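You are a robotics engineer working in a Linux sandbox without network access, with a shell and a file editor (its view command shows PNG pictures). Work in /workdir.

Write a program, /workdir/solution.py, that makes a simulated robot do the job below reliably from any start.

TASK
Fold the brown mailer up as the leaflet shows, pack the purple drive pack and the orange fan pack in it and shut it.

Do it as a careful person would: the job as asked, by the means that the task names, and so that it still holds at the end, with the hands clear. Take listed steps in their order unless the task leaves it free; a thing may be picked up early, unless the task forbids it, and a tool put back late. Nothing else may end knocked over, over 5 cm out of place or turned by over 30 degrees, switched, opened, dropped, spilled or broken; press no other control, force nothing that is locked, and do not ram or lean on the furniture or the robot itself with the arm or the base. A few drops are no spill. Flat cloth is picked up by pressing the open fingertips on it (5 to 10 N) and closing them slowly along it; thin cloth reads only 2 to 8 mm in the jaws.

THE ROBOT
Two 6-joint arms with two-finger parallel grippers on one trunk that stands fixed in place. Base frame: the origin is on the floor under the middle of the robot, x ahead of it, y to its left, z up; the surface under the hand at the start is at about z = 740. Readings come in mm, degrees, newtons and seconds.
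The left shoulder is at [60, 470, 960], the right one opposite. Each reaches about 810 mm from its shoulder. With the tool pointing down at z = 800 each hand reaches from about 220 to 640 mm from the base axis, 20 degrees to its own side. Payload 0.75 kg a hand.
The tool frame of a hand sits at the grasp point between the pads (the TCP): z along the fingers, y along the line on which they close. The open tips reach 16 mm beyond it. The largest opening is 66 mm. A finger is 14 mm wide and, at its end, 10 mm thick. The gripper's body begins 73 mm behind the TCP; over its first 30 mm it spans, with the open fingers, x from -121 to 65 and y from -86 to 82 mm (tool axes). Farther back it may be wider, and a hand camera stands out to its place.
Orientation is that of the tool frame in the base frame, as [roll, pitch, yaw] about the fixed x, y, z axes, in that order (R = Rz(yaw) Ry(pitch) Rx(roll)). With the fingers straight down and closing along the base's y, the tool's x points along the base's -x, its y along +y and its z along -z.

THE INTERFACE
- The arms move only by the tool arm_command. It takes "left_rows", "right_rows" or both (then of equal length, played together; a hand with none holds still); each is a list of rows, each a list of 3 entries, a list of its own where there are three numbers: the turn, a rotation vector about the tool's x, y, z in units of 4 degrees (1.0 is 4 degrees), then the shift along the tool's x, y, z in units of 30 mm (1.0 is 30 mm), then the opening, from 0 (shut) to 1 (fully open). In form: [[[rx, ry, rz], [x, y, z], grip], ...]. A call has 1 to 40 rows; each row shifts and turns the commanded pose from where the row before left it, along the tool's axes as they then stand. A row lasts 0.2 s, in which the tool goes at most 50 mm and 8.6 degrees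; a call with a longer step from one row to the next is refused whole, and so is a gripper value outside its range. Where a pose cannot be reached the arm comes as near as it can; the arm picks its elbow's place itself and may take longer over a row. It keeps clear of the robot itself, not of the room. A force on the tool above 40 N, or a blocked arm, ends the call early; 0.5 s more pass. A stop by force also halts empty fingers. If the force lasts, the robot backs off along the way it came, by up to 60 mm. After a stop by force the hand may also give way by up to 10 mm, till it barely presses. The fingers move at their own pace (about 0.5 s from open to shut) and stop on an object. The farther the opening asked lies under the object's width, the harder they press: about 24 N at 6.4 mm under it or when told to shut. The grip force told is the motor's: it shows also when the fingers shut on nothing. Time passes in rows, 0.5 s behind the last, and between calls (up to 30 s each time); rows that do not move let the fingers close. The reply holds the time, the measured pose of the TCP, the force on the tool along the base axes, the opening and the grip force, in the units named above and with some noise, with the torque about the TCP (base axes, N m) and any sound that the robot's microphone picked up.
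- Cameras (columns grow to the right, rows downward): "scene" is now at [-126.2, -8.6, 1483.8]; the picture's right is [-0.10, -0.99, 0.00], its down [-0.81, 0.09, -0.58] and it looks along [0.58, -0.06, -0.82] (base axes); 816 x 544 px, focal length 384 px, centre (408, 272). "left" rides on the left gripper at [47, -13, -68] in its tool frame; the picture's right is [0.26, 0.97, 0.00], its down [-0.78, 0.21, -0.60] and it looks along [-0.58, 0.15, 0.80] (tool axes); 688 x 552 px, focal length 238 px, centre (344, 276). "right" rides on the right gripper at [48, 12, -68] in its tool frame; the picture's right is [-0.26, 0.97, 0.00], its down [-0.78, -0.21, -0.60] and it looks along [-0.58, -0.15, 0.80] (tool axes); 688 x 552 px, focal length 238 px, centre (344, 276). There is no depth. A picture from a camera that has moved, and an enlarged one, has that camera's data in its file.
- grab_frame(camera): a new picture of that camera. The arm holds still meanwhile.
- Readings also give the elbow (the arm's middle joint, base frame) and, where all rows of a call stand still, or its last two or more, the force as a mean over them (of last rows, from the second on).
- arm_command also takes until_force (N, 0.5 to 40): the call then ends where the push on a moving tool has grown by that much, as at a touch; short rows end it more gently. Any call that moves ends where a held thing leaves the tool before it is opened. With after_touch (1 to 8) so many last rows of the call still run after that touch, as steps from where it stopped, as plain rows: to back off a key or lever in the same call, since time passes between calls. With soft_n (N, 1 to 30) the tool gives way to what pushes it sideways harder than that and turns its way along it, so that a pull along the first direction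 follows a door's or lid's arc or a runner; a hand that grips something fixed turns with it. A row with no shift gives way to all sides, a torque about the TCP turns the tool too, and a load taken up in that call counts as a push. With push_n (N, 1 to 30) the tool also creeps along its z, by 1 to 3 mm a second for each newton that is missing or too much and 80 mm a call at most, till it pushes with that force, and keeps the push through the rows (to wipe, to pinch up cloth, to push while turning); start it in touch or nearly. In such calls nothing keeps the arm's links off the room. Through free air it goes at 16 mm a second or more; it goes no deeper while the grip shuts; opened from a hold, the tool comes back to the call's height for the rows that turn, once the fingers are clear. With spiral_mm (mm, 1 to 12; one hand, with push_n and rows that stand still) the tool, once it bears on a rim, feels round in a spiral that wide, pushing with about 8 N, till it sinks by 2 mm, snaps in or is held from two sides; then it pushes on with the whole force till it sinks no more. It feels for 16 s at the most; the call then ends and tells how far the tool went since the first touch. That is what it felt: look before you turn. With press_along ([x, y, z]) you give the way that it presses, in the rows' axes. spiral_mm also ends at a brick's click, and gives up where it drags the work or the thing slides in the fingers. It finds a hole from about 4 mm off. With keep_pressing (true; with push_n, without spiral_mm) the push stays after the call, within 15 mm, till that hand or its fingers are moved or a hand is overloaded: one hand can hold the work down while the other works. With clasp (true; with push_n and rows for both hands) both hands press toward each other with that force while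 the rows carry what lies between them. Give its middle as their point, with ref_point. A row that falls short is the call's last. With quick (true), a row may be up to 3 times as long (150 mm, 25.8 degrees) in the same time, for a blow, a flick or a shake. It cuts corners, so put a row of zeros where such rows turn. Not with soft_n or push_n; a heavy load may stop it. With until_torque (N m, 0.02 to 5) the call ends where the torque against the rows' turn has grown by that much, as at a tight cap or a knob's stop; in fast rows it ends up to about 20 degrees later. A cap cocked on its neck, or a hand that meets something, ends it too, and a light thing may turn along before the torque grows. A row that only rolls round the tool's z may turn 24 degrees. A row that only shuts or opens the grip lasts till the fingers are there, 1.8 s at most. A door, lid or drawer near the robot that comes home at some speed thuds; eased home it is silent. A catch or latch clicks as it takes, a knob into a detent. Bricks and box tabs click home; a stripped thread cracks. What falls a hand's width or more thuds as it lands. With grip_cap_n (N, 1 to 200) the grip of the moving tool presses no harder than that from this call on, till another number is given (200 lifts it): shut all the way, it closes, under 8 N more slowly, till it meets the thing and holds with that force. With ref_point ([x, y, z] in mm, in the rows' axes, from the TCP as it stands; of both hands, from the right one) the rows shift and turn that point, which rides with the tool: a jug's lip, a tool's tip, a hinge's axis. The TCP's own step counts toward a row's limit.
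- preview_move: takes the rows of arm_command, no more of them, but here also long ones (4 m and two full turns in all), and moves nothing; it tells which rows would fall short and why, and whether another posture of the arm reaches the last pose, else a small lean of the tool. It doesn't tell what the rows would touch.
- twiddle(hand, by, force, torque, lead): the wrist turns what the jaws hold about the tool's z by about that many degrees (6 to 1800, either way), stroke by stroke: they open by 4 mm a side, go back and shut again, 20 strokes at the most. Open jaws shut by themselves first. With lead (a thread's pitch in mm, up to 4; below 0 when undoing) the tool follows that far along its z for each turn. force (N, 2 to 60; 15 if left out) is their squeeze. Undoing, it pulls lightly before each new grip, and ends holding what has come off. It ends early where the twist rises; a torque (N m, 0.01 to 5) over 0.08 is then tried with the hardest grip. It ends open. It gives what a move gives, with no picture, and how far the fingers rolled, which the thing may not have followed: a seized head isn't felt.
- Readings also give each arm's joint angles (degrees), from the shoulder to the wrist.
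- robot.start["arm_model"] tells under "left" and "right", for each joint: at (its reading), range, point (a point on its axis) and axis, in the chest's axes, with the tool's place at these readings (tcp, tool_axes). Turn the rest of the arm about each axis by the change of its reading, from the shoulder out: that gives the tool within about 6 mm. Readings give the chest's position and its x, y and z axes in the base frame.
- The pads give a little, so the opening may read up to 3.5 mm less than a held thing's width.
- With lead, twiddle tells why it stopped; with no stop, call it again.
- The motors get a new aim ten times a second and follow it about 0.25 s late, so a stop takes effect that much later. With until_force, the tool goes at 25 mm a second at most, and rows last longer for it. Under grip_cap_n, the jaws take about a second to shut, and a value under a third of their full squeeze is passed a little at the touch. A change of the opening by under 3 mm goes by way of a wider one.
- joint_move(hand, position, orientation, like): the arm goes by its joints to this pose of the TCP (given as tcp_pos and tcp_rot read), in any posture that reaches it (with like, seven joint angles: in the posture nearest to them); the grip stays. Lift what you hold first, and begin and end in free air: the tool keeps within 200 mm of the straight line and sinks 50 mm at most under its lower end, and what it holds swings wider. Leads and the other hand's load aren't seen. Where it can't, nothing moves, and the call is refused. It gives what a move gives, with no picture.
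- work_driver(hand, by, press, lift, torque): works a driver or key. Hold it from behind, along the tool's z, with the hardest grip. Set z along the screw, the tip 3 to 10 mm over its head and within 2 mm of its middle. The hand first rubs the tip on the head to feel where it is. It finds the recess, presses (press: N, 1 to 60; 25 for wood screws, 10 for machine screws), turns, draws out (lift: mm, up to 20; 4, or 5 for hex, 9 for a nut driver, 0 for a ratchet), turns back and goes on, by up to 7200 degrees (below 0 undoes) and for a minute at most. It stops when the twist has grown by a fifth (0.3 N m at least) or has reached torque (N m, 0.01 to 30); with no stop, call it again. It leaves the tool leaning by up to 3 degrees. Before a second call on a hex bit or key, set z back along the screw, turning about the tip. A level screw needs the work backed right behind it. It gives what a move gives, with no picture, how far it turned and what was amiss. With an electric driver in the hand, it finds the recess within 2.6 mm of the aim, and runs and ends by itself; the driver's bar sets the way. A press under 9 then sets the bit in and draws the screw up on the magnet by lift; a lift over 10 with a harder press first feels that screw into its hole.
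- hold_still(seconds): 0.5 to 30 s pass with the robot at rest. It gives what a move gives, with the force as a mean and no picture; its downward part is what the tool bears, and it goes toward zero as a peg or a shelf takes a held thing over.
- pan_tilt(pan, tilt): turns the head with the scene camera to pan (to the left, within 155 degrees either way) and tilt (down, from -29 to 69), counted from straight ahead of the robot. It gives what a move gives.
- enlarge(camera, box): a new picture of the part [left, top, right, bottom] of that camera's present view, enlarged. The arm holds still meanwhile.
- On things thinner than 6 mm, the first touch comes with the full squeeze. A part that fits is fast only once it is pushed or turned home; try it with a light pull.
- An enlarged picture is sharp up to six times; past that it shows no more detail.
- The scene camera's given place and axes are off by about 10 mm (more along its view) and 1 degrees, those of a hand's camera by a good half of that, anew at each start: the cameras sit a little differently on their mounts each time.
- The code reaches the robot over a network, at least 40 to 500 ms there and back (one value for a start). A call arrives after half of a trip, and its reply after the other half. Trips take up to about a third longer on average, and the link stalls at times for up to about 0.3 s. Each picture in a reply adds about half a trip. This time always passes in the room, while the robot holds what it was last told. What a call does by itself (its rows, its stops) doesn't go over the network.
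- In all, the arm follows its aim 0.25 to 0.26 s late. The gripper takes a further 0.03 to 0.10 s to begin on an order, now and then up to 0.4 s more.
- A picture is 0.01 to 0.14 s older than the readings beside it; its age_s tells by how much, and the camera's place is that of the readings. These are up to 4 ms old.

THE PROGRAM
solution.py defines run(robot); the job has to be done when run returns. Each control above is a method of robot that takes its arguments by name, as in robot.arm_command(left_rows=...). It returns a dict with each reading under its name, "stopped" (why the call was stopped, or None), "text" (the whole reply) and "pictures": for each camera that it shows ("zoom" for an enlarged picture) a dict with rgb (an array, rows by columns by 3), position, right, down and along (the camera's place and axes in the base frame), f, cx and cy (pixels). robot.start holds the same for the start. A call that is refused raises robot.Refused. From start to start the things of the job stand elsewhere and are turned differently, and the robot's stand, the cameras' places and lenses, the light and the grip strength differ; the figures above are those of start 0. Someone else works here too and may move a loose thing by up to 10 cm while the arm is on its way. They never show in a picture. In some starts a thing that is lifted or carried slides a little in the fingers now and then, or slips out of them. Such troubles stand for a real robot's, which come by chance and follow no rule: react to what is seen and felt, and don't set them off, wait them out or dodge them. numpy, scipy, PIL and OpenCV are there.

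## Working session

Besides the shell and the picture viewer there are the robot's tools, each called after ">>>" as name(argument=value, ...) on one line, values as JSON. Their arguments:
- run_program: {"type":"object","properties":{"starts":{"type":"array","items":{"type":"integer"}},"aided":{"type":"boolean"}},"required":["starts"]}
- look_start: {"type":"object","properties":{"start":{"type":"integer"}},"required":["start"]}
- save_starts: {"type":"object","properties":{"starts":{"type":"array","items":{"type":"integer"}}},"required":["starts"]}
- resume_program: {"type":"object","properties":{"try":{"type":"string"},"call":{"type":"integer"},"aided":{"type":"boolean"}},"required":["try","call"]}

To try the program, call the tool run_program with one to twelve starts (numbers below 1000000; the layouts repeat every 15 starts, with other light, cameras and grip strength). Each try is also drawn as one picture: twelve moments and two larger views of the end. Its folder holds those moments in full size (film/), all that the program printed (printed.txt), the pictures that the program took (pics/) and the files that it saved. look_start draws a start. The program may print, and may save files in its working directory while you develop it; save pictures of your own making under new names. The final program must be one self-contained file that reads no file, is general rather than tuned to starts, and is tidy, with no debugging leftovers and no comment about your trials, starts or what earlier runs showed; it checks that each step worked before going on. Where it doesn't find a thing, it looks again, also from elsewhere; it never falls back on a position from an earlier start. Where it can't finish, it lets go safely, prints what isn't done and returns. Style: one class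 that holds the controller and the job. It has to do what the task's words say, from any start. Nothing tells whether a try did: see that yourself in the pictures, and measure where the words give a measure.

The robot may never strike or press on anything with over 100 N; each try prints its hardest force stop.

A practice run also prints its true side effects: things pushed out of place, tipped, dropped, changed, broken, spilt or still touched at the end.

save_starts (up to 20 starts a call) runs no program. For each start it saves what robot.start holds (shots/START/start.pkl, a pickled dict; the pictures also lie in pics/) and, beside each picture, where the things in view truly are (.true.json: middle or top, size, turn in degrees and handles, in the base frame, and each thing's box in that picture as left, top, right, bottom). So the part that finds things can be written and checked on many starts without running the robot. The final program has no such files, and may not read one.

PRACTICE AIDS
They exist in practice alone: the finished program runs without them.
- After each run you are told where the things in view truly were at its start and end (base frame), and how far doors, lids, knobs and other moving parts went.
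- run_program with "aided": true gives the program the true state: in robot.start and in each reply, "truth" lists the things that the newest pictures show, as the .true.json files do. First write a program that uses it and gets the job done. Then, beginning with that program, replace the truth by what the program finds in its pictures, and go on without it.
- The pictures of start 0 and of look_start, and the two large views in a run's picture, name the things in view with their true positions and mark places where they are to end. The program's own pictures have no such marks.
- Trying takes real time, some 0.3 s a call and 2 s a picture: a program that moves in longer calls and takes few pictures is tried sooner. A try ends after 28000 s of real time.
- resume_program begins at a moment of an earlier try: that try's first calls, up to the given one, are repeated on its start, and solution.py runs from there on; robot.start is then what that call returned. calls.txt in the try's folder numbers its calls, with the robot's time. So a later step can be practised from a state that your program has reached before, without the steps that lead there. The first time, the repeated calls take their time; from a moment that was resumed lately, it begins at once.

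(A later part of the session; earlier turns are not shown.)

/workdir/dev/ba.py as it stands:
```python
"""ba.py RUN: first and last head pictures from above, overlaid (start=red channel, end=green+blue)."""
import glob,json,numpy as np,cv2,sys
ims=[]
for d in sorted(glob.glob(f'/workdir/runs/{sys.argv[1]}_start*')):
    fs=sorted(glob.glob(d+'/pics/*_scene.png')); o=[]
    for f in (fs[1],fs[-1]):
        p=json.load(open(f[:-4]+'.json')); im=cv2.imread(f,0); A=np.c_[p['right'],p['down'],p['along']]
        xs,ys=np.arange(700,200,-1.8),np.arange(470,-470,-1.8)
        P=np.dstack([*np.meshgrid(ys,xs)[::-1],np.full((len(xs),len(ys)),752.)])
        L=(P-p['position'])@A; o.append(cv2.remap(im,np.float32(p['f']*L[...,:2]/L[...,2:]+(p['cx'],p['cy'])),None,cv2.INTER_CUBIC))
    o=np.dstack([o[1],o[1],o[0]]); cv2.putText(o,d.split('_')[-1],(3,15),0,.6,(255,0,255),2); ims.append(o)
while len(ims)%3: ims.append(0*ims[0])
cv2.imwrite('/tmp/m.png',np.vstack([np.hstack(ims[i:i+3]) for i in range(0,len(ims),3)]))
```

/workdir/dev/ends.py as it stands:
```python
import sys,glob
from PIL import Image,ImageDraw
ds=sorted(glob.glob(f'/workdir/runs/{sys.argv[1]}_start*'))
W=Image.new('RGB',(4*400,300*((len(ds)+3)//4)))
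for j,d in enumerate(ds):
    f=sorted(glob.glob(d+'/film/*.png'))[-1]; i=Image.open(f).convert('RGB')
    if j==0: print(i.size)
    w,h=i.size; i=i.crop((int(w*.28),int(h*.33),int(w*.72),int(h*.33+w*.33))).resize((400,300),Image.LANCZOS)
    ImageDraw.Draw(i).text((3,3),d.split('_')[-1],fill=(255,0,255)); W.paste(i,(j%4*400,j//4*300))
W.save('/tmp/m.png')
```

>>> run_program(starts=[890910,916996,889832,374853,364549,936890,367536,186547,879533,598014,280288,179774])

```text
start 890910: the program ran to its end; ended at 1481 s after 540 calls; force stops 0; side effects: none; picture: runs/064_start890910/film.png
truly, at the start (base frame, mm): brown mailer middle [398.0, 114.0, 741.0], turned -60.0 degrees; purple drive pack middle [505.0, 321.0, 750.0], turned -168.0 degrees; brown mailer inside top [402.0, 116.0, 742.0], turned -60.0 degrees; orange fan pack middle [310.0, -161.0, 748.0], turned 126.0 degrees; green memory pack middle [436.0, 395.0, 748.0], turned -4.0 degrees; brown mailer right front ear middle [391.0, -22.0, 741.0], turned to -0.0 degrees (shut 90.0, open 0.0); blue processor pack middle [395.0, -180.0, 748.0], turned -94.0 degrees; brown mailer left lid wing middle [477.0, 284.0, 741.0], turned to -0.0 degrees (shut 90.0, open 0.0); black adapter pack middle [473.0, -166.0, 748.0], turned -85.0 degrees; brown mailer right wall top middle [475.0, -20.0, 741.0], turned to -0.0 degrees (shut 90.0, open 0.0); brown mailer right outer wall middle [460.0, 7.0, 741.0], turned to -0.0 degrees (shut 90.0, open 0.0); brown mailer right inner wall middle [490.0, -45.0, 741.0], turned to -0.0 degrees (shut 90.0, open 0.0); brown mailer left back ear middle [406.0, 251.0, 741.0], turned to 0.0 degrees (shut 90.0, open 0.0); brown mailer front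 wall middle [332.0, 76.0, 741.0], turned to -0.0 degrees (shut 90.0, open 0.0); brown mailer left inner wall middle [307.0, 274.0, 741.0], turned to 0.0 degrees (shut 90.0, open 0.0); brown mailer left wall top middle [322.0, 248.0, 741.0], turned to 0.0 degrees (shut 90.0, open 0.0)
truly, at the end (base frame, mm): brown mailer middle [344.0, 95.0, 741.0], turned -95.0 degrees; thumb nut middle [386.0, -399.0, 766.0], turned -90.0 degrees; thumb nut middle [386.0, -363.0, 766.0], turned -90.0 degrees; thumb nut middle [386.0, -435.0, 766.0], turned -90.0 degrees; thumb nut middle [386.0, -327.0, 766.0], turned -90.0 degrees; new processor middle [386.0, -492.0, 758.0], turned -87.0 degrees; green memory pack middle [436.0, 395.0, 748.0], turned -4.0 degrees; white fan plug middle [478.0, -340.0, 758.0], turned -90.0 degrees; brown mailer left wall top middle [352.0, 188.0, 797.0], turned to 94.2 degrees (shut 90.0, open 0.0); finned heatsink middle [486.0, -455.0, 758.0], turned -94.0 degrees; brown mailer left front ear middle [323.0, 190.0, 769.0], turned to 89.4 degrees (shut 90.0, open 0.0); brown mailer left outer wall middle [352.0, 190.0, 769.0], turned to 89.5 degrees (shut 90.0, open 0.0); brown mailer left lid wing middle [351.0, 181.0, 775.0], turned to 92.1 degrees (shut 90.0, open 0.0); brown mailer left inner wall middle [351.0, 185.0, 769.0], turned to 85.1 degrees (shut 90.0, open 0.0); fan lead middle [546.0, -365.0, 759.0]; blue processor pack middle [395.0, -180.0, 748.0], turned -94.0 degrees
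truly, parts that move: brown mailer right front ear turns from 90 (shut) to 0 (open) degrees: -0 at the start, -13.5 to 147.4 on the way, 89.4 at the end; brown mailer left lid wing turns from 90 (shut) to 0 (open) degrees: -0 at the start, -24.7 to 154.8 on the way, 92.1 at the end; brown mailer right wall top turns from 90 (shut) to 0 (open) degrees: -0 at the start, -0.1 to 96.6 on the way, 91.9 at the end; brown mailer right outer wall turns from 90 (shut) to 0 (open) degrees: -0 at the start, -0 to 90.4 on the way, 89.5 at the end; brown mailer right inner wall turns from 90 (shut) to 0 (open) degrees: -0 at the start, -0.1 to 107.6 on the way, 87.4 at the end; brown mailer left back ear turns from 90 (shut) to 0 (open) degrees: 0 at the start, -7.9 to 159.8 on the way, 89.4 at the end; brown mailer front wall turns from 90 (shut) to 0 (open) degrees: -0 at the start, -0.1 to 144.3 on the way, 86.3 at the end; brown mailer left inner wall turns from 90 (shut) to 0 (open) degrees: 0 at the start, 0 to 109.2 on the way, 85.1 at the end
The mailer is folded, packed and shut.

start 916996: the program ran to its end; ended at 1547 s after 481 calls; force stops 0; side effects: none; picture: runs/064_start916996/film.png
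truly, at the start (base frame, mm): brown mailer middle [330.0, -18.0, 741.0], turned -76.0 degrees; purple drive pack middle [476.0, 219.0, 748.0], turned -8.0 degrees; brown mailer inside top [334.0, -17.0, 742.0], turned -76.0 degrees; orange fan pack middle [299.0, -320.0, 748.0], turned -124.0 degrees; blue processor pack middle [387.0, -343.0, 748.0], turned -88.0 degrees; brown mailer right inner wall middle [374.0, -197.0, 741.0], turned to -0.0 degrees (shut 90.0, open 0.0); black adapter pack middle [527.0, -281.0, 748.0], turned -99.0 degrees; brown mailer right wall top middle [367.0, -168.0, 741.0], turned to -0.0 degrees (shut 90.0, open 0.0); brown mailer right outer wall middle [360.0, -139.0, 741.0], turned to -0.0 degrees (shut 90.0, open 0.0); brown mailer right back ear middle [430.0, -112.0, 741.0], turned to 0.0 degrees (shut 90.0, open 0.0); thumb nut middle [386.0, -477.0, 766.0], turned -90.0 degrees; brown mailer right front ear middle [285.0, -147.0, 741.0], turned to -0.0 degrees (shut 90.0, open 0.0); brown mailer right lid wing middle [504.0, -87.0, 741.0], turned to 0.0 degrees (shut 90.0, open 0.0); white fan plug middle [478.0, -490.0, 758.0], turned -90.0 degrees; thumb nut middle [386.0, -513.0, 766.0], turned -90.0 degrees; brown mailer left outer wall middle [301.0, 102.0, 741.0], turned to -0.0 degrees (shut 90.0, open 0.0)
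truly, at the end (base frame, mm): brown mailer middle [380.0, -29.0, 741.0], turned -97.0 degrees; purple drive pack middle [384.0, -5.0, 750.0], turned -94.0 degrees; brown mailer inside top [384.0, -29.0, 742.0], turned -97.0 degrees; orange fan pack middle [382.0, -85.0, 750.0], turned -7.0 degrees; thumb nut middle [386.0, -477.0, 766.0], turned -90.0 degrees; blue processor pack middle [387.0, -343.0, 748.0], turned -88.0 degrees; thumb nut middle [386.0, -513.0, 766.0], turned -90.0 degrees; thumb nut middle [386.0, -549.0, 766.0], turned -90.0 degrees; green memory pack middle [317.0, 235.0, 748.0], turned 24.0 degrees; white fan plug middle [478.0, -490.0, 758.0], turned -90.0 degrees; thumb nut middle [386.0, -585.0, 766.0], turned -90.0 degrees; brown mailer right wall top middle [369.0, -122.0, 797.0], turned to 92.0 degrees (shut 90.0, open 0.0); black adapter pack middle [527.0, -281.0, 748.0], turned -99.0 degrees; brown mailer right outer wall middle [368.0, -124.0, 769.0], turned to 89.5 degrees (shut 90.0, open 0.0); fan lead middle [546.0, -515.0, 759.0]; brown mailer right front ear middle [339.0, -118.0, 769.0], turned to 89.4 degrees (shut 90.0, open 0.0)
truly, parts that move: brown mailer right inner wall turns from 90 (shut) to 0 (open) degrees: -0 at the start, -0.1 to 108.4 on the way, 87.3 at the end; brown mailer right wall top turns from 90 (shut) to 0 (open) degrees: -0 at the start, -0.1 to 93.9 on the way, 92 at the end; brown mailer right outer wall turns from 90 (shut) to 0 (open) degrees: -0 at the start, -0 to 90.1 on the way, 89.5 at the end; brown mailer right back ear turns from 90 (shut) to 0 (open) degrees: 0 at the start, -9.4 to 155.2 on the way, 89.4 at the end; brown mailer right front ear turns from 90 (shut) to 0 (open) degrees: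 -0 at the start, -19 to 138 on the way, 89.4 at the end; brown mailer right lid wing turns from 90 (shut) to 0 (open) degrees: 0 at the start, -24.8 to 156.8 on the way, 93.4 at the end; brown mailer left outer wall turns from 90 (shut) to 0 (open) degrees: -0 at the start, -0 to 90.4 on the way, 89.5 at the end; brown mailer left inner wall turns from 90 (shut) to 0 (open) degrees: -0 at the start, -0 to 107.9 on the way, 84.9 at the end
The mailer is folded, packed and shut.

start 889832: the program ran to its end; ended at 1372 s after 486 calls; force stops 0; side effects: none; picture: runs/064_start889832/film.png
truly, at the start (base frame, mm): brown mailer middle [334.0, 105.0, 741.0], turned -100.0 degrees; purple drive pack middle [562.0, 410.0, 748.0], turned -141.0 degrees; brown mailer inside top [338.0, 104.0, 742.0], turned -100.0 degrees; orange fan pack middle [324.0, -240.0, 748.0], turned 175.0 degrees; brown mailer right inner wall middle [302.0, -76.0, 741.0], turned to -0.0 degrees (shut 90.0, open 0.0); brown mailer right wall top middle [307.0, -47.0, 741.0], turned to -0.0 degrees (shut 90.0, open 0.0); brown mailer right outer wall middle [313.0, -17.0, 741.0], turned to -0.0 degrees (shut 90.0, open 0.0); brown mailer right back ear middle [388.0, -20.0, 741.0], turned to 0.0 degrees (shut 90.0, open 0.0); brown mailer right lid wing middle [466.0, -28.0, 741.0], turned to 0.0 degrees (shut 90.0, open 0.0); brown mailer right front ear middle [241.0, 6.0, 741.0], turned to -0.0 degrees (shut 90.0, open 0.0); blue processor pack middle [419.0, -207.0, 748.0], turned -114.0 degrees; brown mailer back wall middle [410.0, 92.0, 741.0], turned to -0.0 degrees (shut 90.0, open 0.0); brown mailer lid middle [484.0, 79.0, 741.0], turned to -0.0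 degrees (shut 90.0, open 0.0); brown mailer front wall middle [259.0, 118.0, 741.0], turned to 0.0 degrees (shut 90.0, open 0.0); brown mailer left outer wall middle [356.0, 227.0, 741.0], turned to -0.0 degrees (shut 90.0, open 0.0); brown mailer left wall top middle [361.0, 257.0, 741.0], turned to -0.0 degrees (shut 90.0, open 0.0)
truly, at the end (base frame, mm): brown mailer middle [365.0, 67.0, 741.0], turned -91.0 degrees; thumb nut middle [386.0, -399.0, 766.0], turned -90.0 degrees; thumb nut middle [386.0, -363.0, 766.0], turned -90.0 degrees; thumb nut middle [386.0, -435.0, 766.0], turned -90.0 degrees; thumb nut middle [386.0, -327.0, 766.0], turned -90.0 degrees; green memory pack middle [364.0, 379.0, 748.0], turned 15.0 degrees; new processor middle [386.0, -492.0, 758.0], turned -87.0 degrees; white fan plug middle [478.0, -340.0, 758.0], turned -90.0 degrees; finned heatsink middle [486.0, -455.0, 758.0], turned -94.0 degrees; brown mailer left wall top middle [367.0, 161.0, 797.0], turned to 94.3 degrees (shut 90.0, open 0.0); blue processor pack middle [419.0, -207.0, 748.0], turned -114.0 degrees; fan lead middle [546.0, -365.0, 759.0]; brown mailer left front ear middle [337.0, 162.0, 769.0], turned to 89.4 degrees (shut 90.0, open 0.0); brown mailer left outer wall middle [367.0, 163.0, 769.0], turned to 89.5 degrees (shut 90.0, open 0.0); brown mailer left lid wing middle [366.0, 154.0, 775.0], turned to 92.7 degrees (shut 90.0, open 0.0); brown mailer left inner wall middle [366.0, 158.0, 769.0], turned to 85.0 degrees (shut 90.0, open 0.0)
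truly, parts that move: brown mailer right inner wall turns from 90 (shut) to 0 (open) degrees: -0 at the start, -0.1 to 108.7 on the way, 84.4 at the end; brown mailer right wall top turns from 90 (shut) to 0 (open) degrees: -0 at the start, -0 to 100.1 on the way, 94.8 at the end; brown mailer right outer wall turns from 90 (shut) to 0 (open) degrees: -0 at the start, -0 to 90.4 on the way, 89.5 at the end; brown mailer right back ear turns from 90 (shut) to 0 (open) degrees: 0 at the start, -1.2 to 162.2 on the way, 90 at the end; brown mailer right lid wing turns from 90 (shut) to 0 (open) degrees: 0 at the start, -10.4 to 159.3 on the way, 94.1 at the end; brown mailer right front ear turns from 90 (shut) to 0 (open) degrees: -0 at the start, -19.5 to 142.5 on the way, 89.4 at the end; brown mailer back wall turns from 90 (shut) to 0 (open) degrees: -0 at the start, -0.1 to 146.1 on the way, 91.4 at the end; brown mailer lid turns from 90 (shut) to 0 (open) degrees: -0 at the start, -43.1 to 91.2 on the way, 90.5 at the end
The mailer is folded, packed and shut.

start 374853: the program ran to its end; ended at 1498 s after 501 calls; force stops 0; side effects: none; picture: runs/064_start374853/film.png
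truly, at the start (base frame, mm): brown mailer middle [366.0, -50.0, 741.0], turned -93.0 degrees; purple drive pack middle [660.0, 278.0, 748.0], turned 158.0 degrees; brown mailer inside top [370.0, -50.0, 742.0], turned -93.0 degrees; orange fan pack middle [354.0, -323.0, 748.0], turned 33.0 degrees; brown mailer right outer wall middle [359.0, -174.0, 741.0], turned to -0.0 degrees (shut 90.0, open 0.0); brown mailer right wall top middle [357.0, -204.0, 741.0], turned to -0.0 degrees (shut 90.0, open 0.0); brown mailer right back ear middle [434.0, -168.0, 741.0], turned to 0.0 degrees (shut 90.0, open 0.0); brown mailer right inner wall middle [355.0, -234.0, 741.0], turned to -0.0 degrees (shut 90.0, open 0.0); brown mailer right front ear middle [285.0, -160.0, 741.0], turned to -0.0 degrees (shut 90.0, open 0.0); black adapter pack middle [475.0, -244.0, 748.0], turned -115.0 degrees; brown mailer right lid wing middle [512.0, -167.0, 741.0], turned to 0.0 degrees (shut 90.0, open 0.0); brown mailer back wall middle [442.0, -54.0, 741.0], turned to -0.0 degrees (shut 90.0, open 0.0); brown mailer front wall middle [290.0, -46.0, 741.0], turned to 0.0 degrees (shut 90.0, open 0.0); brown mailer lid middle [518.0, -59.0, 741.0], turned to -0.0 degrees (shut 90.0, open 0.0); blue processor pack middle [479.0, -361.0, 748.0], turned -91.0 degrees; brown mailer tuck flap middle [590.0, -63.0, 741.0], turned to -0.0 degrees (shut 90.0, open 0.0)
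truly, at the end (base frame, mm): brown mailer middle [410.0, -36.0, 741.0], turned -98.0 degrees; purple drive pack middle [416.0, -14.0, 750.0], turned 82.0 degrees; brown mailer inside top [414.0, -37.0, 742.0], turned -98.0 degrees; orange fan pack middle [408.0, -91.0, 750.0], turned 172.0 degrees; thumb nut middle [436.0, -477.0, 766.0], turned -90.0 degrees; thumb nut middle [436.0, -513.0, 766.0], turned -90.0 degrees; blue processor pack middle [479.0, -361.0, 748.0], turned -91.0 degrees; thumb nut middle [436.0, -549.0, 766.0], turned -90.0 degrees; green memory pack middle [430.0, 268.0, 748.0], turned 29.0 degrees; thumb nut middle [436.0, -585.0, 766.0], turned -90.0 degrees; black adapter pack middle [475.0, -244.0, 748.0], turned -115.0 degrees; white fan plug middle [528.0, -490.0, 758.0], turned -90.0 degrees; brown mailer right wall top middle [396.0, -129.0, 797.0], turned to 94.9 degrees (shut 90.0, open 0.0); brown mailer right outer wall middle [396.0, -131.0, 769.0], turned to 89.5 degrees (shut 90.0, open 0.0); brown mailer right front ear middle [367.0, -125.0, 769.0], turned to 89.4 degrees (shut 90.0, open 0.0); brown mailer right lid wing middle [397.0, -122.0, 775.0], turned to 92.9 degrees (shut 90.0, open 0.0)
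truly, parts that move: brown mailer right outer wall turns from 90 (shut) to 0 (open) degrees: -0 at the start, -0 to 89.8 on the way, 89.5 at the end; brown mailer right wall top turns from 90 (shut) to 0 (open) degrees: -0 at the start, -0 to 100.2 on the way, 94.9 at the end; brown mailer right back ear turns from 90 (shut) to 0 (open) degrees: 0 at the start, -8.4 to 161.8 on the way, 89.4 at the end; brown mailer right inner wall turns from 90 (shut) to 0 (open) degrees: -0 at the start, -0 to 107.7 on the way, 84.3 at the end; brown mailer right front ear turns from 90 (shut) to 0 (open) degrees: -0 at the start, -16.6 to 142.2 on the way, 89.4 at the end; brown mailer right lid wing turns from 90 (shut) to 0 (open) degrees: 0 at the start, -25.4 to 156.1 on the way, 92.9 at the end; brown mailer back wall turns from 90 (shut) to 0 (open) degrees: -0 at the start, -0.1 to 144.6 on the way, 91.4 at the end; brown mailer front wall turns from 90 (shut) to 0 (open) degrees: 0 at the start, 0 to 145.2 on the way, 85.9 at the end
The mailer is folded, packed and shut.

start 364549: the program ran to its end; ended at 1580 s after 546 calls; force stops 0; side effects: none; picture: runs/064_start364549/film.png
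truly, at the start (base frame, mm): brown mailer middle [321.0, 51.0, 741.0], turned -59.0 degrees; purple drive pack middle [455.0, 234.0, 750.0], turned -167.0 degrees; brown mailer inside top [324.0, 53.0, 742.0], turned -59.0 degrees; orange fan pack middle [280.0, -191.0, 748.0], turned 160.0 degrees; brown mailer right front ear middle [315.0, -86.0, 741.0], turned to -0.0 degrees (shut 90.0, open 0.0); brown mailer right outer wall middle [384.0, -56.0, 741.0], turned to -0.0 degrees (shut 90.0, open 0.0); brown mailer right wall top middle [399.0, -82.0, 741.0], turned to -0.0 degrees (shut 90.0, open 0.0); brown mailer right inner wall middle [415.0, -108.0, 741.0], turned to -0.0 degrees (shut 90.0, open 0.0); brown mailer right back ear middle [443.0, -10.0, 741.0], turned to 0.0 degrees (shut 90.0, open 0.0); brown mailer front wall middle [255.0, 12.0, 741.0], turned to 0.0 degrees (shut 90.0, open 0.0); brown mailer left back ear middle [327.0, 187.0, 741.0], turned to 0.0 degrees (shut 90.0, open 0.0); brown mailer left lid wing middle [397.0, 222.0, 741.0], turned to -0.0 degrees (shut 90.0, open 0.0); green memory pack middle [265.0, 310.0, 748.0], turned 2.0 degrees; brown mailer back wall middle [387.0, 90.0, 741.0], turned to -0.0 degrees (shut 90.0, open 0.0); brown mailer left wall top middle [242.0, 183.0, 741.0], turned to -0.0 degrees (shut 90.0, open 0.0); black adapter pack middle [539.0, -121.0, 748.0], turned -115.0 degrees
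truly, at the end (base frame, mm): brown mailer middle [349.0, 47.0, 741.0], turned -90.0 degrees; thumb nut middle [336.0, -427.0, 766.0], turned -90.0 degrees; thumb nut middle [336.0, -463.0, 766.0], turned -90.0 degrees; thumb nut middle [336.0, -499.0, 766.0], turned -90.0 degrees; white fan plug middle [428.0, -440.0, 758.0], turned -90.0 degrees; blue processor pack middle [365.0, -303.0, 748.0], turned -116.0 degrees; thumb nut middle [336.0, -535.0, 766.0], turned -90.0 degrees; green memory pack middle [265.0, 310.0, 748.0], turned 2.0 degrees; fan lead middle [496.0, -464.0, 759.0]; finned heatsink middle [436.0, -555.0, 758.0], turned -94.0 degrees; new processor middle [336.0, -592.0, 758.0], turned -87.0 degrees; brown mailer left wall top middle [348.0, 141.0, 797.0], turned to 94.5 degrees (shut 90.0, open 0.0); brown mailer left outer wall middle [348.0, 143.0, 769.0], turned to 89.5 degrees (shut 90.0, open 0.0); brown mailer left front ear middle [318.0, 140.0, 769.0], turned to 89.4 degrees (shut 90.0, open 0.0); brown mailer left lid wing middle [348.0, 133.0, 775.0], turned to 92.7 degrees (shut 90.0, open 0.0); brown mailer left inner wall middle [348.0, 138.0, 769.0], turned to 84.8 degrees (shut 90.0, open 0.0)
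truly, parts that move: brown mailer right front ear turns from 90 (shut) to 0 (open) degrees: -0 at the start, -20.6 to 139.6 on the way, 89.4 at the end; brown mailer right outer wall turns from 90 (shut) to 0 (open) degrees: -0 at the start, -0.1 to 90 on the way, 89.5 at the end; brown mailer right wall top turns from 90 (shut) to 0 (open) degrees: -0 at the start, -0.1 to 96.6 on the way, 92.4 at the end; brown mailer right inner wall turns from 90 (shut) to 0 (open) degrees: -0 at the start, -0.1 to 107.2 on the way, 86.8 at the end; brown mailer right back ear turns from 90 (shut) to 0 (open) degrees: 0 at the start, -1.1 to 165.5 on the way, 89.4 at the end; brown mailer front wall turns from 90 (shut) to 0 (open) degrees: 0 at the start, 0 to 146.4 on the way, 85 at the end; brown mailer left back ear turns from 90 (shut) to 0 (open) degrees: 0 at the start, -10.3 to 161 on the way, 89.4 at the end; brown mailer left lid wing turns from 90 (shut) to 0 (open) degrees: -0 at the start, -24.8 to 155.7 on the way, 92.7 at the end
The mailer is folded, packed and shut.

start 936890: the program ran to its end; ended at 1352 s after 482 calls; force stops 0; side effects: none; picture: runs/064_start936890/film.png
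truly, at the start (base frame, mm): brown mailer middle [344.0, 103.0, 741.0], turned -113.0 degrees; purple drive pack middle [586.0, 373.0, 748.0], turned -157.0 degrees; brown mailer inside top [348.0, 101.0, 742.0], turned -113.0 degrees; orange fan pack middle [306.0, -236.0, 748.0], turned -116.0 degrees; brown mailer left front ear middle [320.0, 237.0, 741.0], turned to -0.0 degrees (shut 90.0, open 0.0); brown mailer left outer wall middle [392.0, 217.0, 741.0], turned to -0.0 degrees (shut 90.0, open 0.0); green memory pack middle [338.0, 344.0, 748.0], turned 12.0 degrees; brown mailer left wall top middle [404.0, 245.0, 741.0], turned to -0.0 degrees (shut 90.0, open 0.0); brown mailer left inner wall middle [415.0, 272.0, 741.0], turned to -0.0 degrees (shut 90.0, open 0.0); brown mailer right inner wall middle [273.0, -67.0, 741.0], turned to -0.0 degrees (shut 90.0, open 0.0); brown mailer right wall top middle [284.0, -39.0, 741.0], turned to -0.0 degrees (shut 90.0, open 0.0); brown mailer right outer wall middle [296.0, -11.0, 741.0], turned to -0.0 degrees (shut 90.0, open 0.0); brown mailer right back ear middle [369.0, -31.0, 741.0], turned to 0.0 degrees (shut 90.0, open 0.0); brown mailer right front ear middle [231.0, 27.0, 741.0], turned to -0.0 degrees (shut 90.0, open 0.0); brown mailer front wall middle [274.0, 133.0, 741.0], turned to 0.0 degrees (shut 90.0, open 0.0); brown mailer left back ear middle [457.0, 179.0, 741.0], turned to 0.0 degrees (shut 90.0, open 0.0)
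truly, at the end (base frame, mm): brown mailer middle [363.0, 90.0, 741.0], turned -96.0 degrees; thumb nut middle [386.0, -377.0, 766.0], turned -90.0 degrees; thumb nut middle [386.0, -413.0, 766.0], turned -90.0 degrees; thumb nut middle [386.0, -449.0, 766.0], turned -90.0 degrees; green memory pack middle [338.0, 344.0, 748.0], turned 12.0 degrees; thumb nut middle [386.0, -485.0, 766.0], turned -90.0 degrees; white fan plug middle [478.0, -390.0, 758.0], turned -90.0 degrees; brown mailer left wall top middle [374.0, 184.0, 797.0], turned to 88.4 degrees (shut 90.0, open 0.0); blue processor pack middle [384.0, -258.0, 748.0], turned -92.0 degrees; new processor middle [386.0, -542.0, 758.0], turned -87.0 degrees; brown mailer left front ear middle [345.0, 187.0, 769.0], turned to 89.4 degrees (shut 90.0, open 0.0); brown mailer left outer wall middle [374.0, 186.0, 769.0], turned to 89.5 degrees (shut 90.0, open 0.0); brown mailer left lid wing middle [373.0, 177.0, 775.0], turned to 92.0 degrees (shut 90.0, open 0.0); brown mailer left inner wall middle [374.0, 181.0, 770.0], turned to 90.8 degrees (shut 90.0, open 0.0); finned heatsink middle [486.0, -505.0, 758.0], turned -94.0 degrees; fan lead middle [546.0, -415.0, 759.0]
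truly, parts that move: brown mailer left front ear turns from 90 (shut) to 0 (open) degrees: -0 at the start, -12.2 to 144.1 on the way, 89.4 at the end; brown mailer left outer wall turns from 90 (shut) to 0 (open) degrees: -0 at the start, -0 to 90.9 on the way, 89.5 at the end; brown mailer left wall top turns from 90 (shut) to 0 (open) degrees: -0 at the start, -0.1 to 94.4 on the way, 88.4 at the end; brown mailer left inner wall turns from 90 (shut) to 0 (open) degrees: -0 at the start, -0 to 108.1 on the way, 90.8 at the end; brown mailer right inner wall turns from 90 (shut) to 0 (open) degrees: -0 at the start, -0.1 to 107.8 on the way, 88.7 at the end; brown mailer right wall top turns from 90 (shut) to 0 (open) degrees: -0 at the start, -0.1 to 99.6 on the way, 90.5 at the end; brown mailer right outer wall turns from 90 (shut) to 0 (open) degrees: -0 at the start, -0 to 90.4 on the way, 89.5 at the end; brown mailer right back ear turns from 90 (shut) to 0 (open) degrees: 0 at the start, -1.1 to 158.3 on the way, 89.4 at the end
The mailer is folded, packed and shut.

start 367536: the program ran to its end; ended at 1445 s after 498 calls; force stops 0; side effects: none; picture: runs/064_start367536/film.png
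truly, at the start (base frame, mm): brown mailer middle [340.0, 0.0, 741.0], turned -106.0 degrees; purple drive pack middle [576.0, 233.0, 748.0], turned -84.0 degrees; brown mailer inside top [344.0, -1.0, 742.0], turned -106.0 degrees; orange fan pack middle [273.0, -220.0, 750.0], turned 67.0 degrees; brown mailer right front ear middle [236.0, -88.0, 741.0], turned to -0.0 degrees (shut 90.0, open 0.0); brown mailer right outer wall middle [305.0, -119.0, 741.0], turned to -0.0 degrees (shut 90.0, open 0.0); brown mailer right wall top middle [296.0, -148.0, 741.0], turned to -0.0 degrees (shut 90.0, open 0.0); brown mailer right inner wall middle [288.0, -176.0, 741.0], turned to -0.0 degrees (shut 90.0, open 0.0); brown mailer front wall middle [267.0, 22.0, 741.0], turned to 0.0 degrees (shut 90.0, open 0.0); brown mailer right back ear middle [379.0, -130.0, 741.0], turned to 0.0 degrees (shut 90.0, open 0.0); brown mailer back wall middle [413.0, -21.0, 741.0], turned to -0.0 degrees (shut 90.0, open 0.0); black adapter pack middle [411.0, -231.0, 748.0], turned -73.0 degrees; brown mailer right lid wing middle [456.0, -146.0, 741.0], turned to 0.0 degrees (shut 90.0, open 0.0); brown mailer left front ear middle [300.0, 131.0, 741.0], turned to -0.0 degrees (shut 90.0, open 0.0); brown mailer lid middle [485.0, -42.0, 741.0], turned to -0.0 degrees (shut 90.0, open 0.0); brown mailer left outer wall middle [375.0, 119.0, 741.0], turned to -0.0 degrees (shut 90.0, open 0.0)
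truly, at the end (base frame, mm): brown mailer middle [361.0, 20.0, 741.0], turned -88.0 degrees; thumb nut middle [386.0, -427.0, 766.0], turned -90.0 degrees; thumb nut middle [386.0, -463.0, 766.0], turned -90.0 degrees; blue processor pack middle [346.0, -318.0, 748.0], turned -65.0 degrees; thumb nut middle [386.0, -499.0, 766.0], turned -90.0 degrees; green memory pack middle [393.0, 349.0, 748.0], turned 2.0 degrees; thumb nut middle [386.0, -535.0, 766.0], turned -90.0 degrees; white fan plug middle [478.0, -440.0, 758.0], turned -90.0 degrees; black adapter pack middle [411.0, -231.0, 748.0], turned -73.0 degrees; new processor middle [386.0, -592.0, 758.0], turned -87.0 degrees; fan lead middle [546.0, -465.0, 759.0]; finned heatsink middle [486.0, -555.0, 758.0], turned -94.0 degrees; brown mailer left wall top middle [357.0, 113.0, 797.0], turned to 94.1 degrees (shut 90.0, open 0.0); brown mailer left outer wall middle [357.0, 116.0, 769.0], turned to 89.5 degrees (shut 90.0, open 0.0); brown mailer left inner wall middle [357.0, 111.0, 769.0], turned to 85.1 degrees (shut 90.0, open 0.0); brown mailer left lid wing middle [357.0, 106.0, 775.0], turned to 92.6 degrees (shut 90.0, open 0.0)
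truly, parts that move: brown mailer right front ear turns from 90 (shut) to 0 (open) degrees: -0 at the start, -22.5 to 145.9 on the way, 89.4 at the end; brown mailer right outer wall turns from 90 (shut) to 0 (open) degrees: -0 at the start, -0 to 90.4 on the way, 89.5 at the end; brown mailer right wall top turns from 90 (shut) to 0 (open) degrees: -0 at the start, -0.1 to 97.3 on the way, 88.9 at the end; brown mailer right inner wall turns from 90 (shut) to 0 (open) degrees: -0 at the start, -0.1 to 108.6 on the way, 90.4 at the end; brown mailer front wall turns from 90 (shut) to 0 (open) degrees: 0 at the start, 0 to 147 on the way, 86.8 at the end; brown mailer right back ear turns from 90 (shut) to 0 (open) degrees: 0 at the start, -1.2 to 154.5 on the way, 89.5 at the end; brown mailer back wall turns from 90 (shut) to 0 (open) degrees: -0 at the start, -0 to 147 on the way, 91.4 at the end; brown mailer right lid wing turns from 90 (shut) to 0 (open) degrees: 0 at the start, -10.5 to 156 on the way, 92.1 at the end
The mailer is folded, packed and shut.

start 186547: the program ran to its end; ended at 1353 s after 483 calls; force stops 0; side effects: none; picture: runs/064_start186547/film.png
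truly, at the start (base frame, mm): brown mailer middle [402.0, -7.0, 741.0], turned -124.0 degrees; purple drive pack middle [572.0, 236.0, 748.0], turned 92.0 degrees; brown mailer inside top [406.0, -9.0, 742.0], turned -124.0 degrees; orange fan pack middle [345.0, -281.0, 748.0], turned 27.0 degrees; brown mailer left front ear middle [405.0, 130.0, 741.0], turned to -0.0 degrees (shut 90.0, open 0.0); green memory pack middle [406.0, 272.0, 748.0], turned 20.0 degrees; brown mailer right wall top middle [316.0, -134.0, 741.0], turned to -0.0 degrees (shut 90.0, open 0.0); brown mailer right inner wall middle [299.0, -159.0, 741.0], turned to -0.0 degrees (shut 90.0, open 0.0); brown mailer right outer wall middle [333.0, -109.0, 741.0], turned to -0.0 degrees (shut 90.0, open 0.0); brown mailer left wall top middle [489.0, 121.0, 741.0], turned to -0.0 degrees (shut 90.0, open 0.0); brown mailer left outer wall middle [472.0, 96.0, 741.0], turned to -0.0 degrees (shut 90.0, open 0.0); brown mailer right back ear middle [400.0, -143.0, 741.0], turned to 0.0 degrees (shut 90.0, open 0.0); brown mailer left inner wall middle [506.0, 146.0, 741.0], turned to -0.0 degrees (shut 90.0, open 0.0); brown mailer right front ear middle [276.0, -59.0, 741.0], turned to -0.0 degrees (shut 90.0, open 0.0); brown mailer front wall middle [339.0, 36.0, 741.0], turned to 0.0 degrees (shut 90.0, open 0.0); brown mailer right lid wing middle [468.0, -182.0, 741.0], turned to 0.0 degrees (shut 90.0, open 0.0)
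truly, at the end (base frame, mm): brown mailer middle [413.0, -15.0, 741.0], turned -100.0 degrees; purple drive pack middle [420.0, 9.0, 750.0], turned 82.0 degrees; brown mailer inside top [417.0, -16.0, 742.0], turned -100.0 degrees; orange fan pack middle [412.0, -69.0, 750.0], turned 170.0 degrees; thumb nut middle [436.0, -477.0, 766.0], turned -90.0 degrees; blue processor pack middle [440.0, -363.0, 748.0], turned -69.0 degrees; thumb nut middle [436.0, -513.0, 766.0], turned -90.0 degrees; green memory pack middle [406.0, 272.0, 748.0], turned 20.0 degrees; thumb nut middle [436.0, -549.0, 766.0], turned -90.0 degrees; thumb nut middle [436.0, -585.0, 766.0], turned -90.0 degrees; white fan plug middle [528.0, -490.0, 758.0], turned -90.0 degrees; brown mailer right wall top middle [397.0, -107.0, 797.0], turned to 94.5 degrees (shut 90.0, open 0.0); brown mailer right outer wall middle [396.0, -109.0, 769.0], turned to 89.5 degrees (shut 90.0, open 0.0); new processor middle [436.0, -642.0, 758.0], turned -87.0 degrees; brown mailer right front ear middle [368.0, -102.0, 769.0], turned to 89.4 degrees (shut 90.0, open 0.0); brown mailer right inner wall middle [397.0, -104.0, 769.0], turned to 84.7 degrees (shut 90.0, open 0.0)
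truly, parts that move: brown mailer left front ear turns from 90 (shut) to 0 (open) degrees: -0 at the start, -24.1 to 143.5 on the way, 89.4 at the end; brown mailer right wall top turns from 90 (shut) to 0 (open) degrees: -0 at the start, -0 to 96.5 on the way, 94.5 at the end; brown mailer right inner wall turns from 90 (shut) to 0 (open) degrees: -0 at the start, -0 to 109 on the way, 84.7 at the end; brown mailer right outer wall turns from 90 (shut) to 0 (open) degrees: -0 at the start, -0 to 89.8 on the way, 89.5 at the end; brown mailer left wall top turns from 90 (shut) to 0 (open) degrees: -0 at the start, -0 to 92 on the way, 88.9 at the end; brown mailer left outer wall turns from 90 (shut) to 0 (open) degrees: -0 at the start, -0 to 90.4 on the way, 89.5 at the end; brown mailer right back ear turns from 90 (shut) to 0 (open) degrees: 0 at the start, -14.1 to 164.7 on the way, 89.4 at the end; brown mailer left inner wall turns from 90 (shut) to 0 (open) degrees: -0 at the start, -0 to 109.5 on the way, 90.3 at the end
The mailer is folded, packed and shut.

start 879533: the program ran to its end; ended at 1358 s after 481 calls; force stops 0; side effects: none; picture: runs/064_start879533/film.png
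truly, at the start (base frame, mm): brown mailer middle [330.0, -57.0, 741.0], turned -92.0 degrees; purple drive pack middle [498.0, 160.0, 748.0], turned 42.0 degrees; brown mailer inside top [334.0, -57.0, 742.0], turned -92.0 degrees; orange fan pack middle [293.0, -331.0, 748.0], turned 34.0 degrees; black adapter pack middle [422.0, -272.0, 748.0], turned -108.0 degrees; blue processor pack middle [379.0, -420.0, 748.0], turned -99.0 degrees; thumb nut middle [386.0, -527.0, 766.0], turned -90.0 degrees; brown mailer right inner wall middle [324.0, -241.0, 741.0], turned to -0.0 degrees (shut 90.0, open 0.0); white fan plug middle [478.0, -540.0, 758.0], turned -90.0 degrees; brown mailer right lid wing middle [479.0, -171.0, 741.0], turned to 0.0 degrees (shut 90.0, open 0.0); brown mailer right back ear middle [401.0, -174.0, 741.0], turned to 0.0 degrees (shut 90.0, open 0.0); brown mailer right wall top middle [325.0, -211.0, 741.0], turned to -0.0 degrees (shut 90.0, open 0.0); thumb nut middle [386.0, -563.0, 766.0], turned -90.0 degrees; brown mailer right outer wall middle [326.0, -181.0, 741.0], turned to -0.0 degrees (shut 90.0, open 0.0); brown mailer left front ear middle [260.0, 60.0, 741.0], turned to -0.0 degrees (shut 90.0, open 0.0); fan lead middle [546.0, -565.0, 759.0]
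truly, at the end (base frame, mm): brown mailer middle [369.0, -34.0, 741.0], turned -96.0 degrees; purple drive pack middle [373.0, -10.0, 750.0], turned 84.0 degrees; brown mailer inside top [373.0, -35.0, 742.0], turned -96.0 degrees; orange fan pack middle [376.0, -89.0, 750.0], turned 177.0 degrees; blue processor pack middle [379.0, -420.0, 748.0], turned -99.0 degrees; thumb nut middle [386.0, -527.0, 766.0], turned -90.0 degrees; green memory pack middle [352.0, 250.0, 748.0], turned 5.0 degrees; thumb nut middle [386.0, -563.0, 766.0], turned -90.0 degrees; black adapter pack middle [422.0, -272.0, 748.0], turned -108.0 degrees; thumb nut middle [386.0, -599.0, 766.0], turned -90.0 degrees; white fan plug middle [478.0, -540.0, 758.0], turned -90.0 degrees; brown mailer right wall top middle [360.0, -128.0, 797.0], turned to 94.4 degrees (shut 90.0, open 0.0); thumb nut middle [386.0, -635.0, 766.0], turned -90.0 degrees; brown mailer right outer wall middle [359.0, -130.0, 769.0], turned to 89.5 degrees (shut 90.0, open 0.0); brown mailer right front ear middle [329.0, -124.0, 769.0], turned to 89.4 degrees (shut 90.0, open 0.0); brown mailer right lid wing middle [360.0, -120.0, 775.0], turned to 92.7 degrees (shut 90.0, open 0.0)
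truly, parts that move: brown mailer right inner wall turns from 90 (shut) to 0 (open) degrees: -0 at the start, -0.1 to 108.4 on the way, 84.8 at the end; brown mailer right lid wing turns from 90 (shut) to 0 (open) degrees: 0 at the start, -24.9 to 155.9 on the way, 92.7 at the end; brown mailer right back ear turns from 90 (shut) to 0 (open) degrees: 0 at the start, -13.2 to 161.7 on the way, 89.4 at the end; brown mailer right wall top turns from 90 (shut) to 0 (open) degrees: -0 at the start, -0.1 to 96.4 on the way, 94.4 at the end; brown mailer right outer wall turns from 90 (shut) to 0 (open) degrees: -0 at the start, -0.1 to 90.6 on the way, 89.5 at the end; brown mailer left front ear turns from 90 (shut) to 0 (open) degrees: -0 at the start, -14.5 to 140.7 on the way, 89.4 at the end; brown mailer left outer wall turns from 90 (shut) to 0 (open) degrees: -0 at the start, -0.1 to 90.4 on the way, 89.5 at the end; brown mailer left wall top turns from 90 (shut) to 0 (open) degrees: -0 at the start, -0 to 89.8 on the way, 88.2 at the end
The mailer is folded, packed and shut.

start 598014: the program ran to its end; ended at 1403 s after 482 calls; force stops 0; side effects: none; picture: runs/064_start598014/film.png
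truly, at the start (base frame, mm): brown mailer middle [379.0, 54.0, 741.0], turned -112.0 degrees; purple drive pack middle [608.0, 269.0, 748.0], turned 136.0 degrees; brown mailer inside top [383.0, 52.0, 742.0], turned -112.0 degrees; orange fan pack middle [352.0, -252.0, 748.0], turned -55.0 degrees; brown mailer right inner wall middle [309.0, -116.0, 741.0], turned to -0.0 degrees (shut 90.0, open 0.0); brown mailer right wall top middle [320.0, -89.0, 741.0], turned to -0.0 degrees (shut 90.0, open 0.0); brown mailer right outer wall middle [332.0, -61.0, 741.0], turned to -0.0 degrees (shut 90.0, open 0.0); brown mailer right back ear middle [404.0, -81.0, 741.0], turned to 0.0 degrees (shut 90.0, open 0.0); brown mailer right front ear middle [266.0, -24.0, 741.0], turned to -0.0 degrees (shut 90.0, open 0.0); blue processor pack middle [477.0, -211.0, 748.0], turned -106.0 degrees; brown mailer right lid wing middle [479.0, -105.0, 741.0], turned to 0.0 degrees (shut 90.0, open 0.0); brown mailer back wall middle [450.0, 24.0, 741.0], turned to -0.0 degrees (shut 90.0, open 0.0); brown mailer front wall middle [309.0, 83.0, 741.0], turned to 0.0 degrees (shut 90.0, open 0.0); thumb nut middle [436.0, -377.0, 766.0], turned -90.0 degrees; brown mailer lid middle [519.0, -5.0, 741.0], turned to -0.0 degrees (shut 90.0, open 0.0); black adapter pack middle [576.0, -195.0, 748.0], turned -95.0 degrees
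truly, at the end (base frame, mm): brown mailer middle [401.0, 33.0, 741.0], turned -90.0 degrees; thumb nut middle [436.0, -377.0, 766.0], turned -90.0 degrees; thumb nut middle [436.0, -413.0, 766.0], turned -90.0 degrees; thumb nut middle [436.0, -449.0, 766.0], turned -90.0 degrees; thumb nut middle [436.0, -485.0, 766.0], turned -90.0 degrees; green memory pack middle [447.0, 370.0, 748.0], turned 33.0 degrees; new processor middle [436.0, -542.0, 758.0], turned -87.0 degrees; white fan plug middle [528.0, -390.0, 758.0], turned -90.0 degrees; finned heatsink middle [536.0, -505.0, 758.0], turned -94.0 degrees; brown mailer left wall top middle [401.0, 127.0, 797.0], turned to 94.5 degrees (shut 90.0, open 0.0); blue processor pack middle [477.0, -211.0, 748.0], turned -106.0 degrees; brown mailer left outer wall middle [401.0, 129.0, 769.0], turned to 89.5 degrees (shut 90.0, open 0.0); fan lead middle [596.0, -415.0, 759.0]; brown mailer left lid wing middle [400.0, 119.0, 775.0], turned to 92.6 degrees (shut 90.0, open 0.0); brown mailer left inner wall middle [401.0, 124.0, 769.0], turned to 84.8 degrees (shut 90.0, open 0.0); brown mailer right wall top middle [401.0, -61.0, 797.0], turned to 89.5 degrees (shut 90.0, open 0.0)
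truly, parts that move: brown mailer right inner wall turns from 90 (shut) to 0 (open) degrees: -0 at the start, -0.1 to 108.6 on the way, 89.7 at the end; brown mailer right wall top turns from 90 (shut) to 0 (open) degrees: -0 at the start, -0.1 to 91.1 on the way, 89.5 at the end; brown mailer right outer wall turns from 90 (shut) to 0 (open) degrees: -0 at the start, -0 to 90.4 on the way, 89.5 at the end; brown mailer right back ear turns from 90 (shut) to 0 (open) degrees: 0 at the start, -1.2 to 162.6 on the way, 89.5 at the end; brown mailer right front ear turns from 90 (shut) to 0 (open) degrees: -0 at the start, -16.2 to 145.3 on the way, 89.4 at the end; brown mailer right lid wing turns from 90 (shut) to 0 (open) degrees: 0 at the start, -5.6 to 158.3 on the way, 93.9 at the end; brown mailer back wall turns from 90 (shut) to 0 (open) degrees: -0 at the start, -0 to 145.2 on the way, 91.4 at the end; brown mailer front wall turns from 90 (shut) to 0 (open) degrees: 0 at the start, 0 to 145.3 on the way, 85.5 at the end
The mailer is folded, packed and shut.

start 280288: the program ran to its end; ended at 1371 s after 482 calls; force stops 0; side effects: none; picture: runs/064_start280288/film.png
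truly, at the start (base frame, mm): brown mailer middle [289.0, -82.0, 741.0], turned -104.0 degrees; purple drive pack middle [449.0, 155.0, 748.0], turned -42.0 degrees; brown mailer inside top [293.0, -83.0, 742.0], turned -104.0 degrees; orange fan pack middle [286.0, -349.0, 748.0], turned 83.0 degrees; brown mailer left wall top middle [326.0, 68.0, 741.0], turned to -0.0 degrees (shut 90.0, open 0.0); brown mailer left outer wall middle [319.0, 38.0, 741.0], turned to -0.0 degrees (shut 90.0, open 0.0); brown mailer left inner wall middle [333.0, 96.0, 741.0], turned to -0.0 degrees (shut 90.0, open 0.0); brown mailer left back ear middle [389.0, 11.0, 741.0], turned to 0.0 degrees (shut 90.0, open 0.0); brown mailer left front ear middle [244.0, 47.0, 741.0], turned to -0.0 degrees (shut 90.0, open 0.0); brown mailer left lid wing middle [463.0, -14.0, 741.0], turned to 0.0 degrees (shut 90.0, open 0.0); brown mailer back wall middle [364.0, -101.0, 741.0], turned to -0.0 degrees (shut 90.0, open 0.0); brown mailer right back ear middle [334.0, -211.0, 741.0], turned to 0.0 degrees (shut 90.0, open 0.0); brown mailer front wall middle [215.0, -64.0, 741.0], turned to 0.0 degrees (shut 90.0, open 0.0); brown mailer right lid wing middle [412.0, -224.0, 741.0], turned to 0.0 degrees (shut 90.0, open 0.0); green memory pack middle [366.0, 254.0, 748.0], turned 4.0 degrees; brown mailer lid middle [437.0, -119.0, 741.0], turned to -0.0 degrees (shut 90.0, open 0.0)
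truly, at the end (base frame, mm): brown mailer middle [357.0, -51.0, 741.0], turned -97.0 degrees; purple drive pack middle [363.0, -25.0, 750.0], turned -96.0 degrees; brown mailer inside top [361.0, -51.0, 742.0], turned -97.0 degrees; orange fan pack middle [354.0, -109.0, 750.0], turned -97.0 degrees; blue processor pack middle [369.0, -344.0, 748.0], turned -98.0 degrees; thumb nut middle [336.0, -527.0, 766.0], turned -90.0 degrees; thumb nut middle [336.0, -563.0, 766.0], turned -90.0 degrees; green memory pack middle [366.0, 254.0, 748.0], turned 4.0 degrees; white fan plug middle [428.0, -540.0, 758.0], turned -90.0 degrees; thumb nut middle [336.0, -599.0, 766.0], turned -90.0 degrees; brown mailer right wall top middle [346.0, -144.0, 797.0], turned to 92.6 degrees (shut 90.0, open 0.0); black adapter pack middle [538.0, -321.0, 748.0], turned -91.0 degrees; brown mailer right outer wall middle [346.0, -146.0, 769.0], turned to 89.5 degrees (shut 90.0, open 0.0); thumb nut middle [336.0, -635.0, 766.0], turned -90.0 degrees; brown mailer right lid wing middle [346.0, -137.0, 775.0], turned to 92.7 degrees (shut 90.0, open 0.0); brown mailer right inner wall middle [346.0, -141.0, 770.0], turned to 86.6 degrees (shut 90.0, open 0.0)
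truly, parts that move: brown mailer left wall top turns from 90 (shut) to 0 (open) degrees: -0 at the start, -0 to 93.7 on the way, 91.8 at the end; brown mailer left outer wall turns from 90 (shut) to 0 (open) degrees: -0 at the start, -0 to 90.4 on the way, 89.5 at the end; brown mailer left inner wall turns from 90 (shut) to 0 (open) degrees: -0 at the start, -0 to 107.6 on the way, 87.4 at the end; brown mailer left back ear turns from 90 (shut) to 0 (open) degrees: 0 at the start, -1.3 to 161.4 on the way, 90.8 at the end; brown mailer left front ear turns from 90 (shut) to 0 (open) degrees: -0 at the start, -19.8 to 143.2 on the way, 89.4 at the end; brown mailer left lid wing turns from 90 (shut) to 0 (open) degrees: 0 at the start, -13.3 to 155 on the way, 91.3 at the end; brown mailer back wall turns from 90 (shut) to 0 (open) degrees: -0 at the start, -0.1 to 147.5 on the way, 91.4 at the end; brown mailer right back ear turns from 90 (shut) to 0 (open) degrees: 0 at the start, -14.2 to 163.3 on the way, 89.4 at the end
The mailer is folded, packed and shut.

start 179774: the program ran to its end; ended at 1500 s after 513 calls; force stops 0; side effects: none; picture: runs/064_start179774/film.png
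truly, at the start (base frame, mm): brown mailer middle [291.0, 47.0, 741.0], turned -126.0 degrees; purple drive pack middle [486.0, 275.0, 748.0], turned -27.0 degrees; brown mailer inside top [294.0, 45.0, 742.0], turned -126.0 degrees; orange fan pack middle [272.0, -300.0, 748.0], turned -11.0 degrees; brown mailer left front ear middle [298.0, 184.0, 741.0], turned to -0.0 degrees (shut 90.0, open 0.0); brown mailer left outer wall middle [364.0, 147.0, 741.0], turned to -0.0 degrees (shut 90.0, open 0.0); brown mailer left wall top middle [382.0, 172.0, 741.0], turned to -0.0 degrees (shut 90.0, open 0.0); brown mailer left inner wall middle [399.0, 196.0, 741.0], turned to -0.0 degrees (shut 90.0, open 0.0); brown mailer front wall middle [229.0, 92.0, 741.0], turned to 0.0 degrees (shut 90.0, open 0.0); green memory pack middle [266.0, 266.0, 748.0], turned 31.0 degrees; brown mailer left back ear middle [419.0, 95.0, 741.0], turned to 0.0 degrees (shut 90.0, open 0.0); brown mailer back wall middle [353.0, 2.0, 741.0], turned to -0.0 degrees (shut 90.0, open 0.0); brown mailer right back ear middle [284.0, -89.0, 741.0], turned to 0.0 degrees (shut 90.0, open 0.0); brown mailer right wall top middle [200.0, -77.0, 741.0], turned to -0.0 degrees (shut 90.0, open 0.0); brown mailer right outer wall middle [218.0, -53.0, 741.0], turned to -0.0 degrees (shut 90.0, open 0.0); brown mailer right inner wall middle [183.0, -101.0, 741.0], turned to -0.0 degrees (shut 90.0, open 0.0)
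truly, at the end (base frame, mm): brown mailer middle [356.0, 53.0, 741.0], turned -98.0 degrees; thumb nut middle [336.0, -427.0, 766.0], turned -90.0 degrees; thumb nut middle [336.0, -463.0, 766.0], turned -90.0 degrees; thumb nut middle [336.0, -499.0, 766.0], turned -90.0 degrees; blue processor pack middle [368.0, -323.0, 748.0], turned -97.0 degrees; white fan plug middle [428.0, -440.0, 758.0], turned -90.0 degrees; thumb nut middle [336.0, -535.0, 766.0], turned -90.0 degrees; green memory pack middle [266.0, 266.0, 748.0], turned 31.0 degrees; fan lead middle [496.0, -465.0, 759.0]; finned heatsink middle [436.0, -555.0, 758.0], turned -94.0 degrees; new processor middle [336.0, -592.0, 758.0], turned -87.0 degrees; brown mailer left wall top middle [368.0, 146.0, 797.0], turned to 94.2 degrees (shut 90.0, open 0.0); brown mailer left outer wall middle [369.0, 148.0, 769.0], turned to 89.5 degrees (shut 90.0, open 0.0); brown mailer left lid wing middle [367.0, 138.0, 775.0], turned to 92.9 degrees (shut 90.0, open 0.0); brown mailer left inner wall middle [368.0, 143.0, 769.0], turned to 85.1 degrees (shut 90.0, open 0.0); small black fan middle [546.0, -565.0, 747.0], turned -90.0 degrees
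truly, parts that move: brown mailer left front ear turns from 90 (shut) to 0 (open) degrees: -0 at the start, -22.6 to 144 on the way, 89.4 at the end; brown mailer left outer wall turns from 90 (shut) to 0 (open) degrees: -0 at the start, -0.1 to 90.9 on the way, 89.5 at the end; brown mailer left wall top turns from 90 (shut) to 0 (open) degrees: -0 at the start, -0 to 100.1 on the way, 94.2 at the end; brown mailer left inner wall turns from 90 (shut) to 0 (open) degrees: -0 at the start, -0.1 to 109.2 on the way, 85.1 at the end; brown mailer front wall turns from 90 (shut) to 0 (open) degrees: 0 at the start, 0 to 147.1 on the way, 86.4 at the end; brown mailer left back ear turns from 90 (shut) to 0 (open) degrees: 0 at the start, -22.9 to 164.1 on the way, 89.4 at the end; brown mailer back wall turns from 90 (shut) to 0 (open) degrees: -0 at the start, -0 to 150.1 on the way, 91.4 at the end; brown mailer right back ear turns from 90 (shut) to 0 (open) degrees: 0 at the start, -10.3 to 160.3 on the way, 89.4 at the end
The mailer is folded, packed and shut.
```

```bash
cd /workdir; python3 dev/ends.py 064; cp /tmp/m.png /tmp/e.png; python3 dev/ba.py 064
```

```text
(640, 400)
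```

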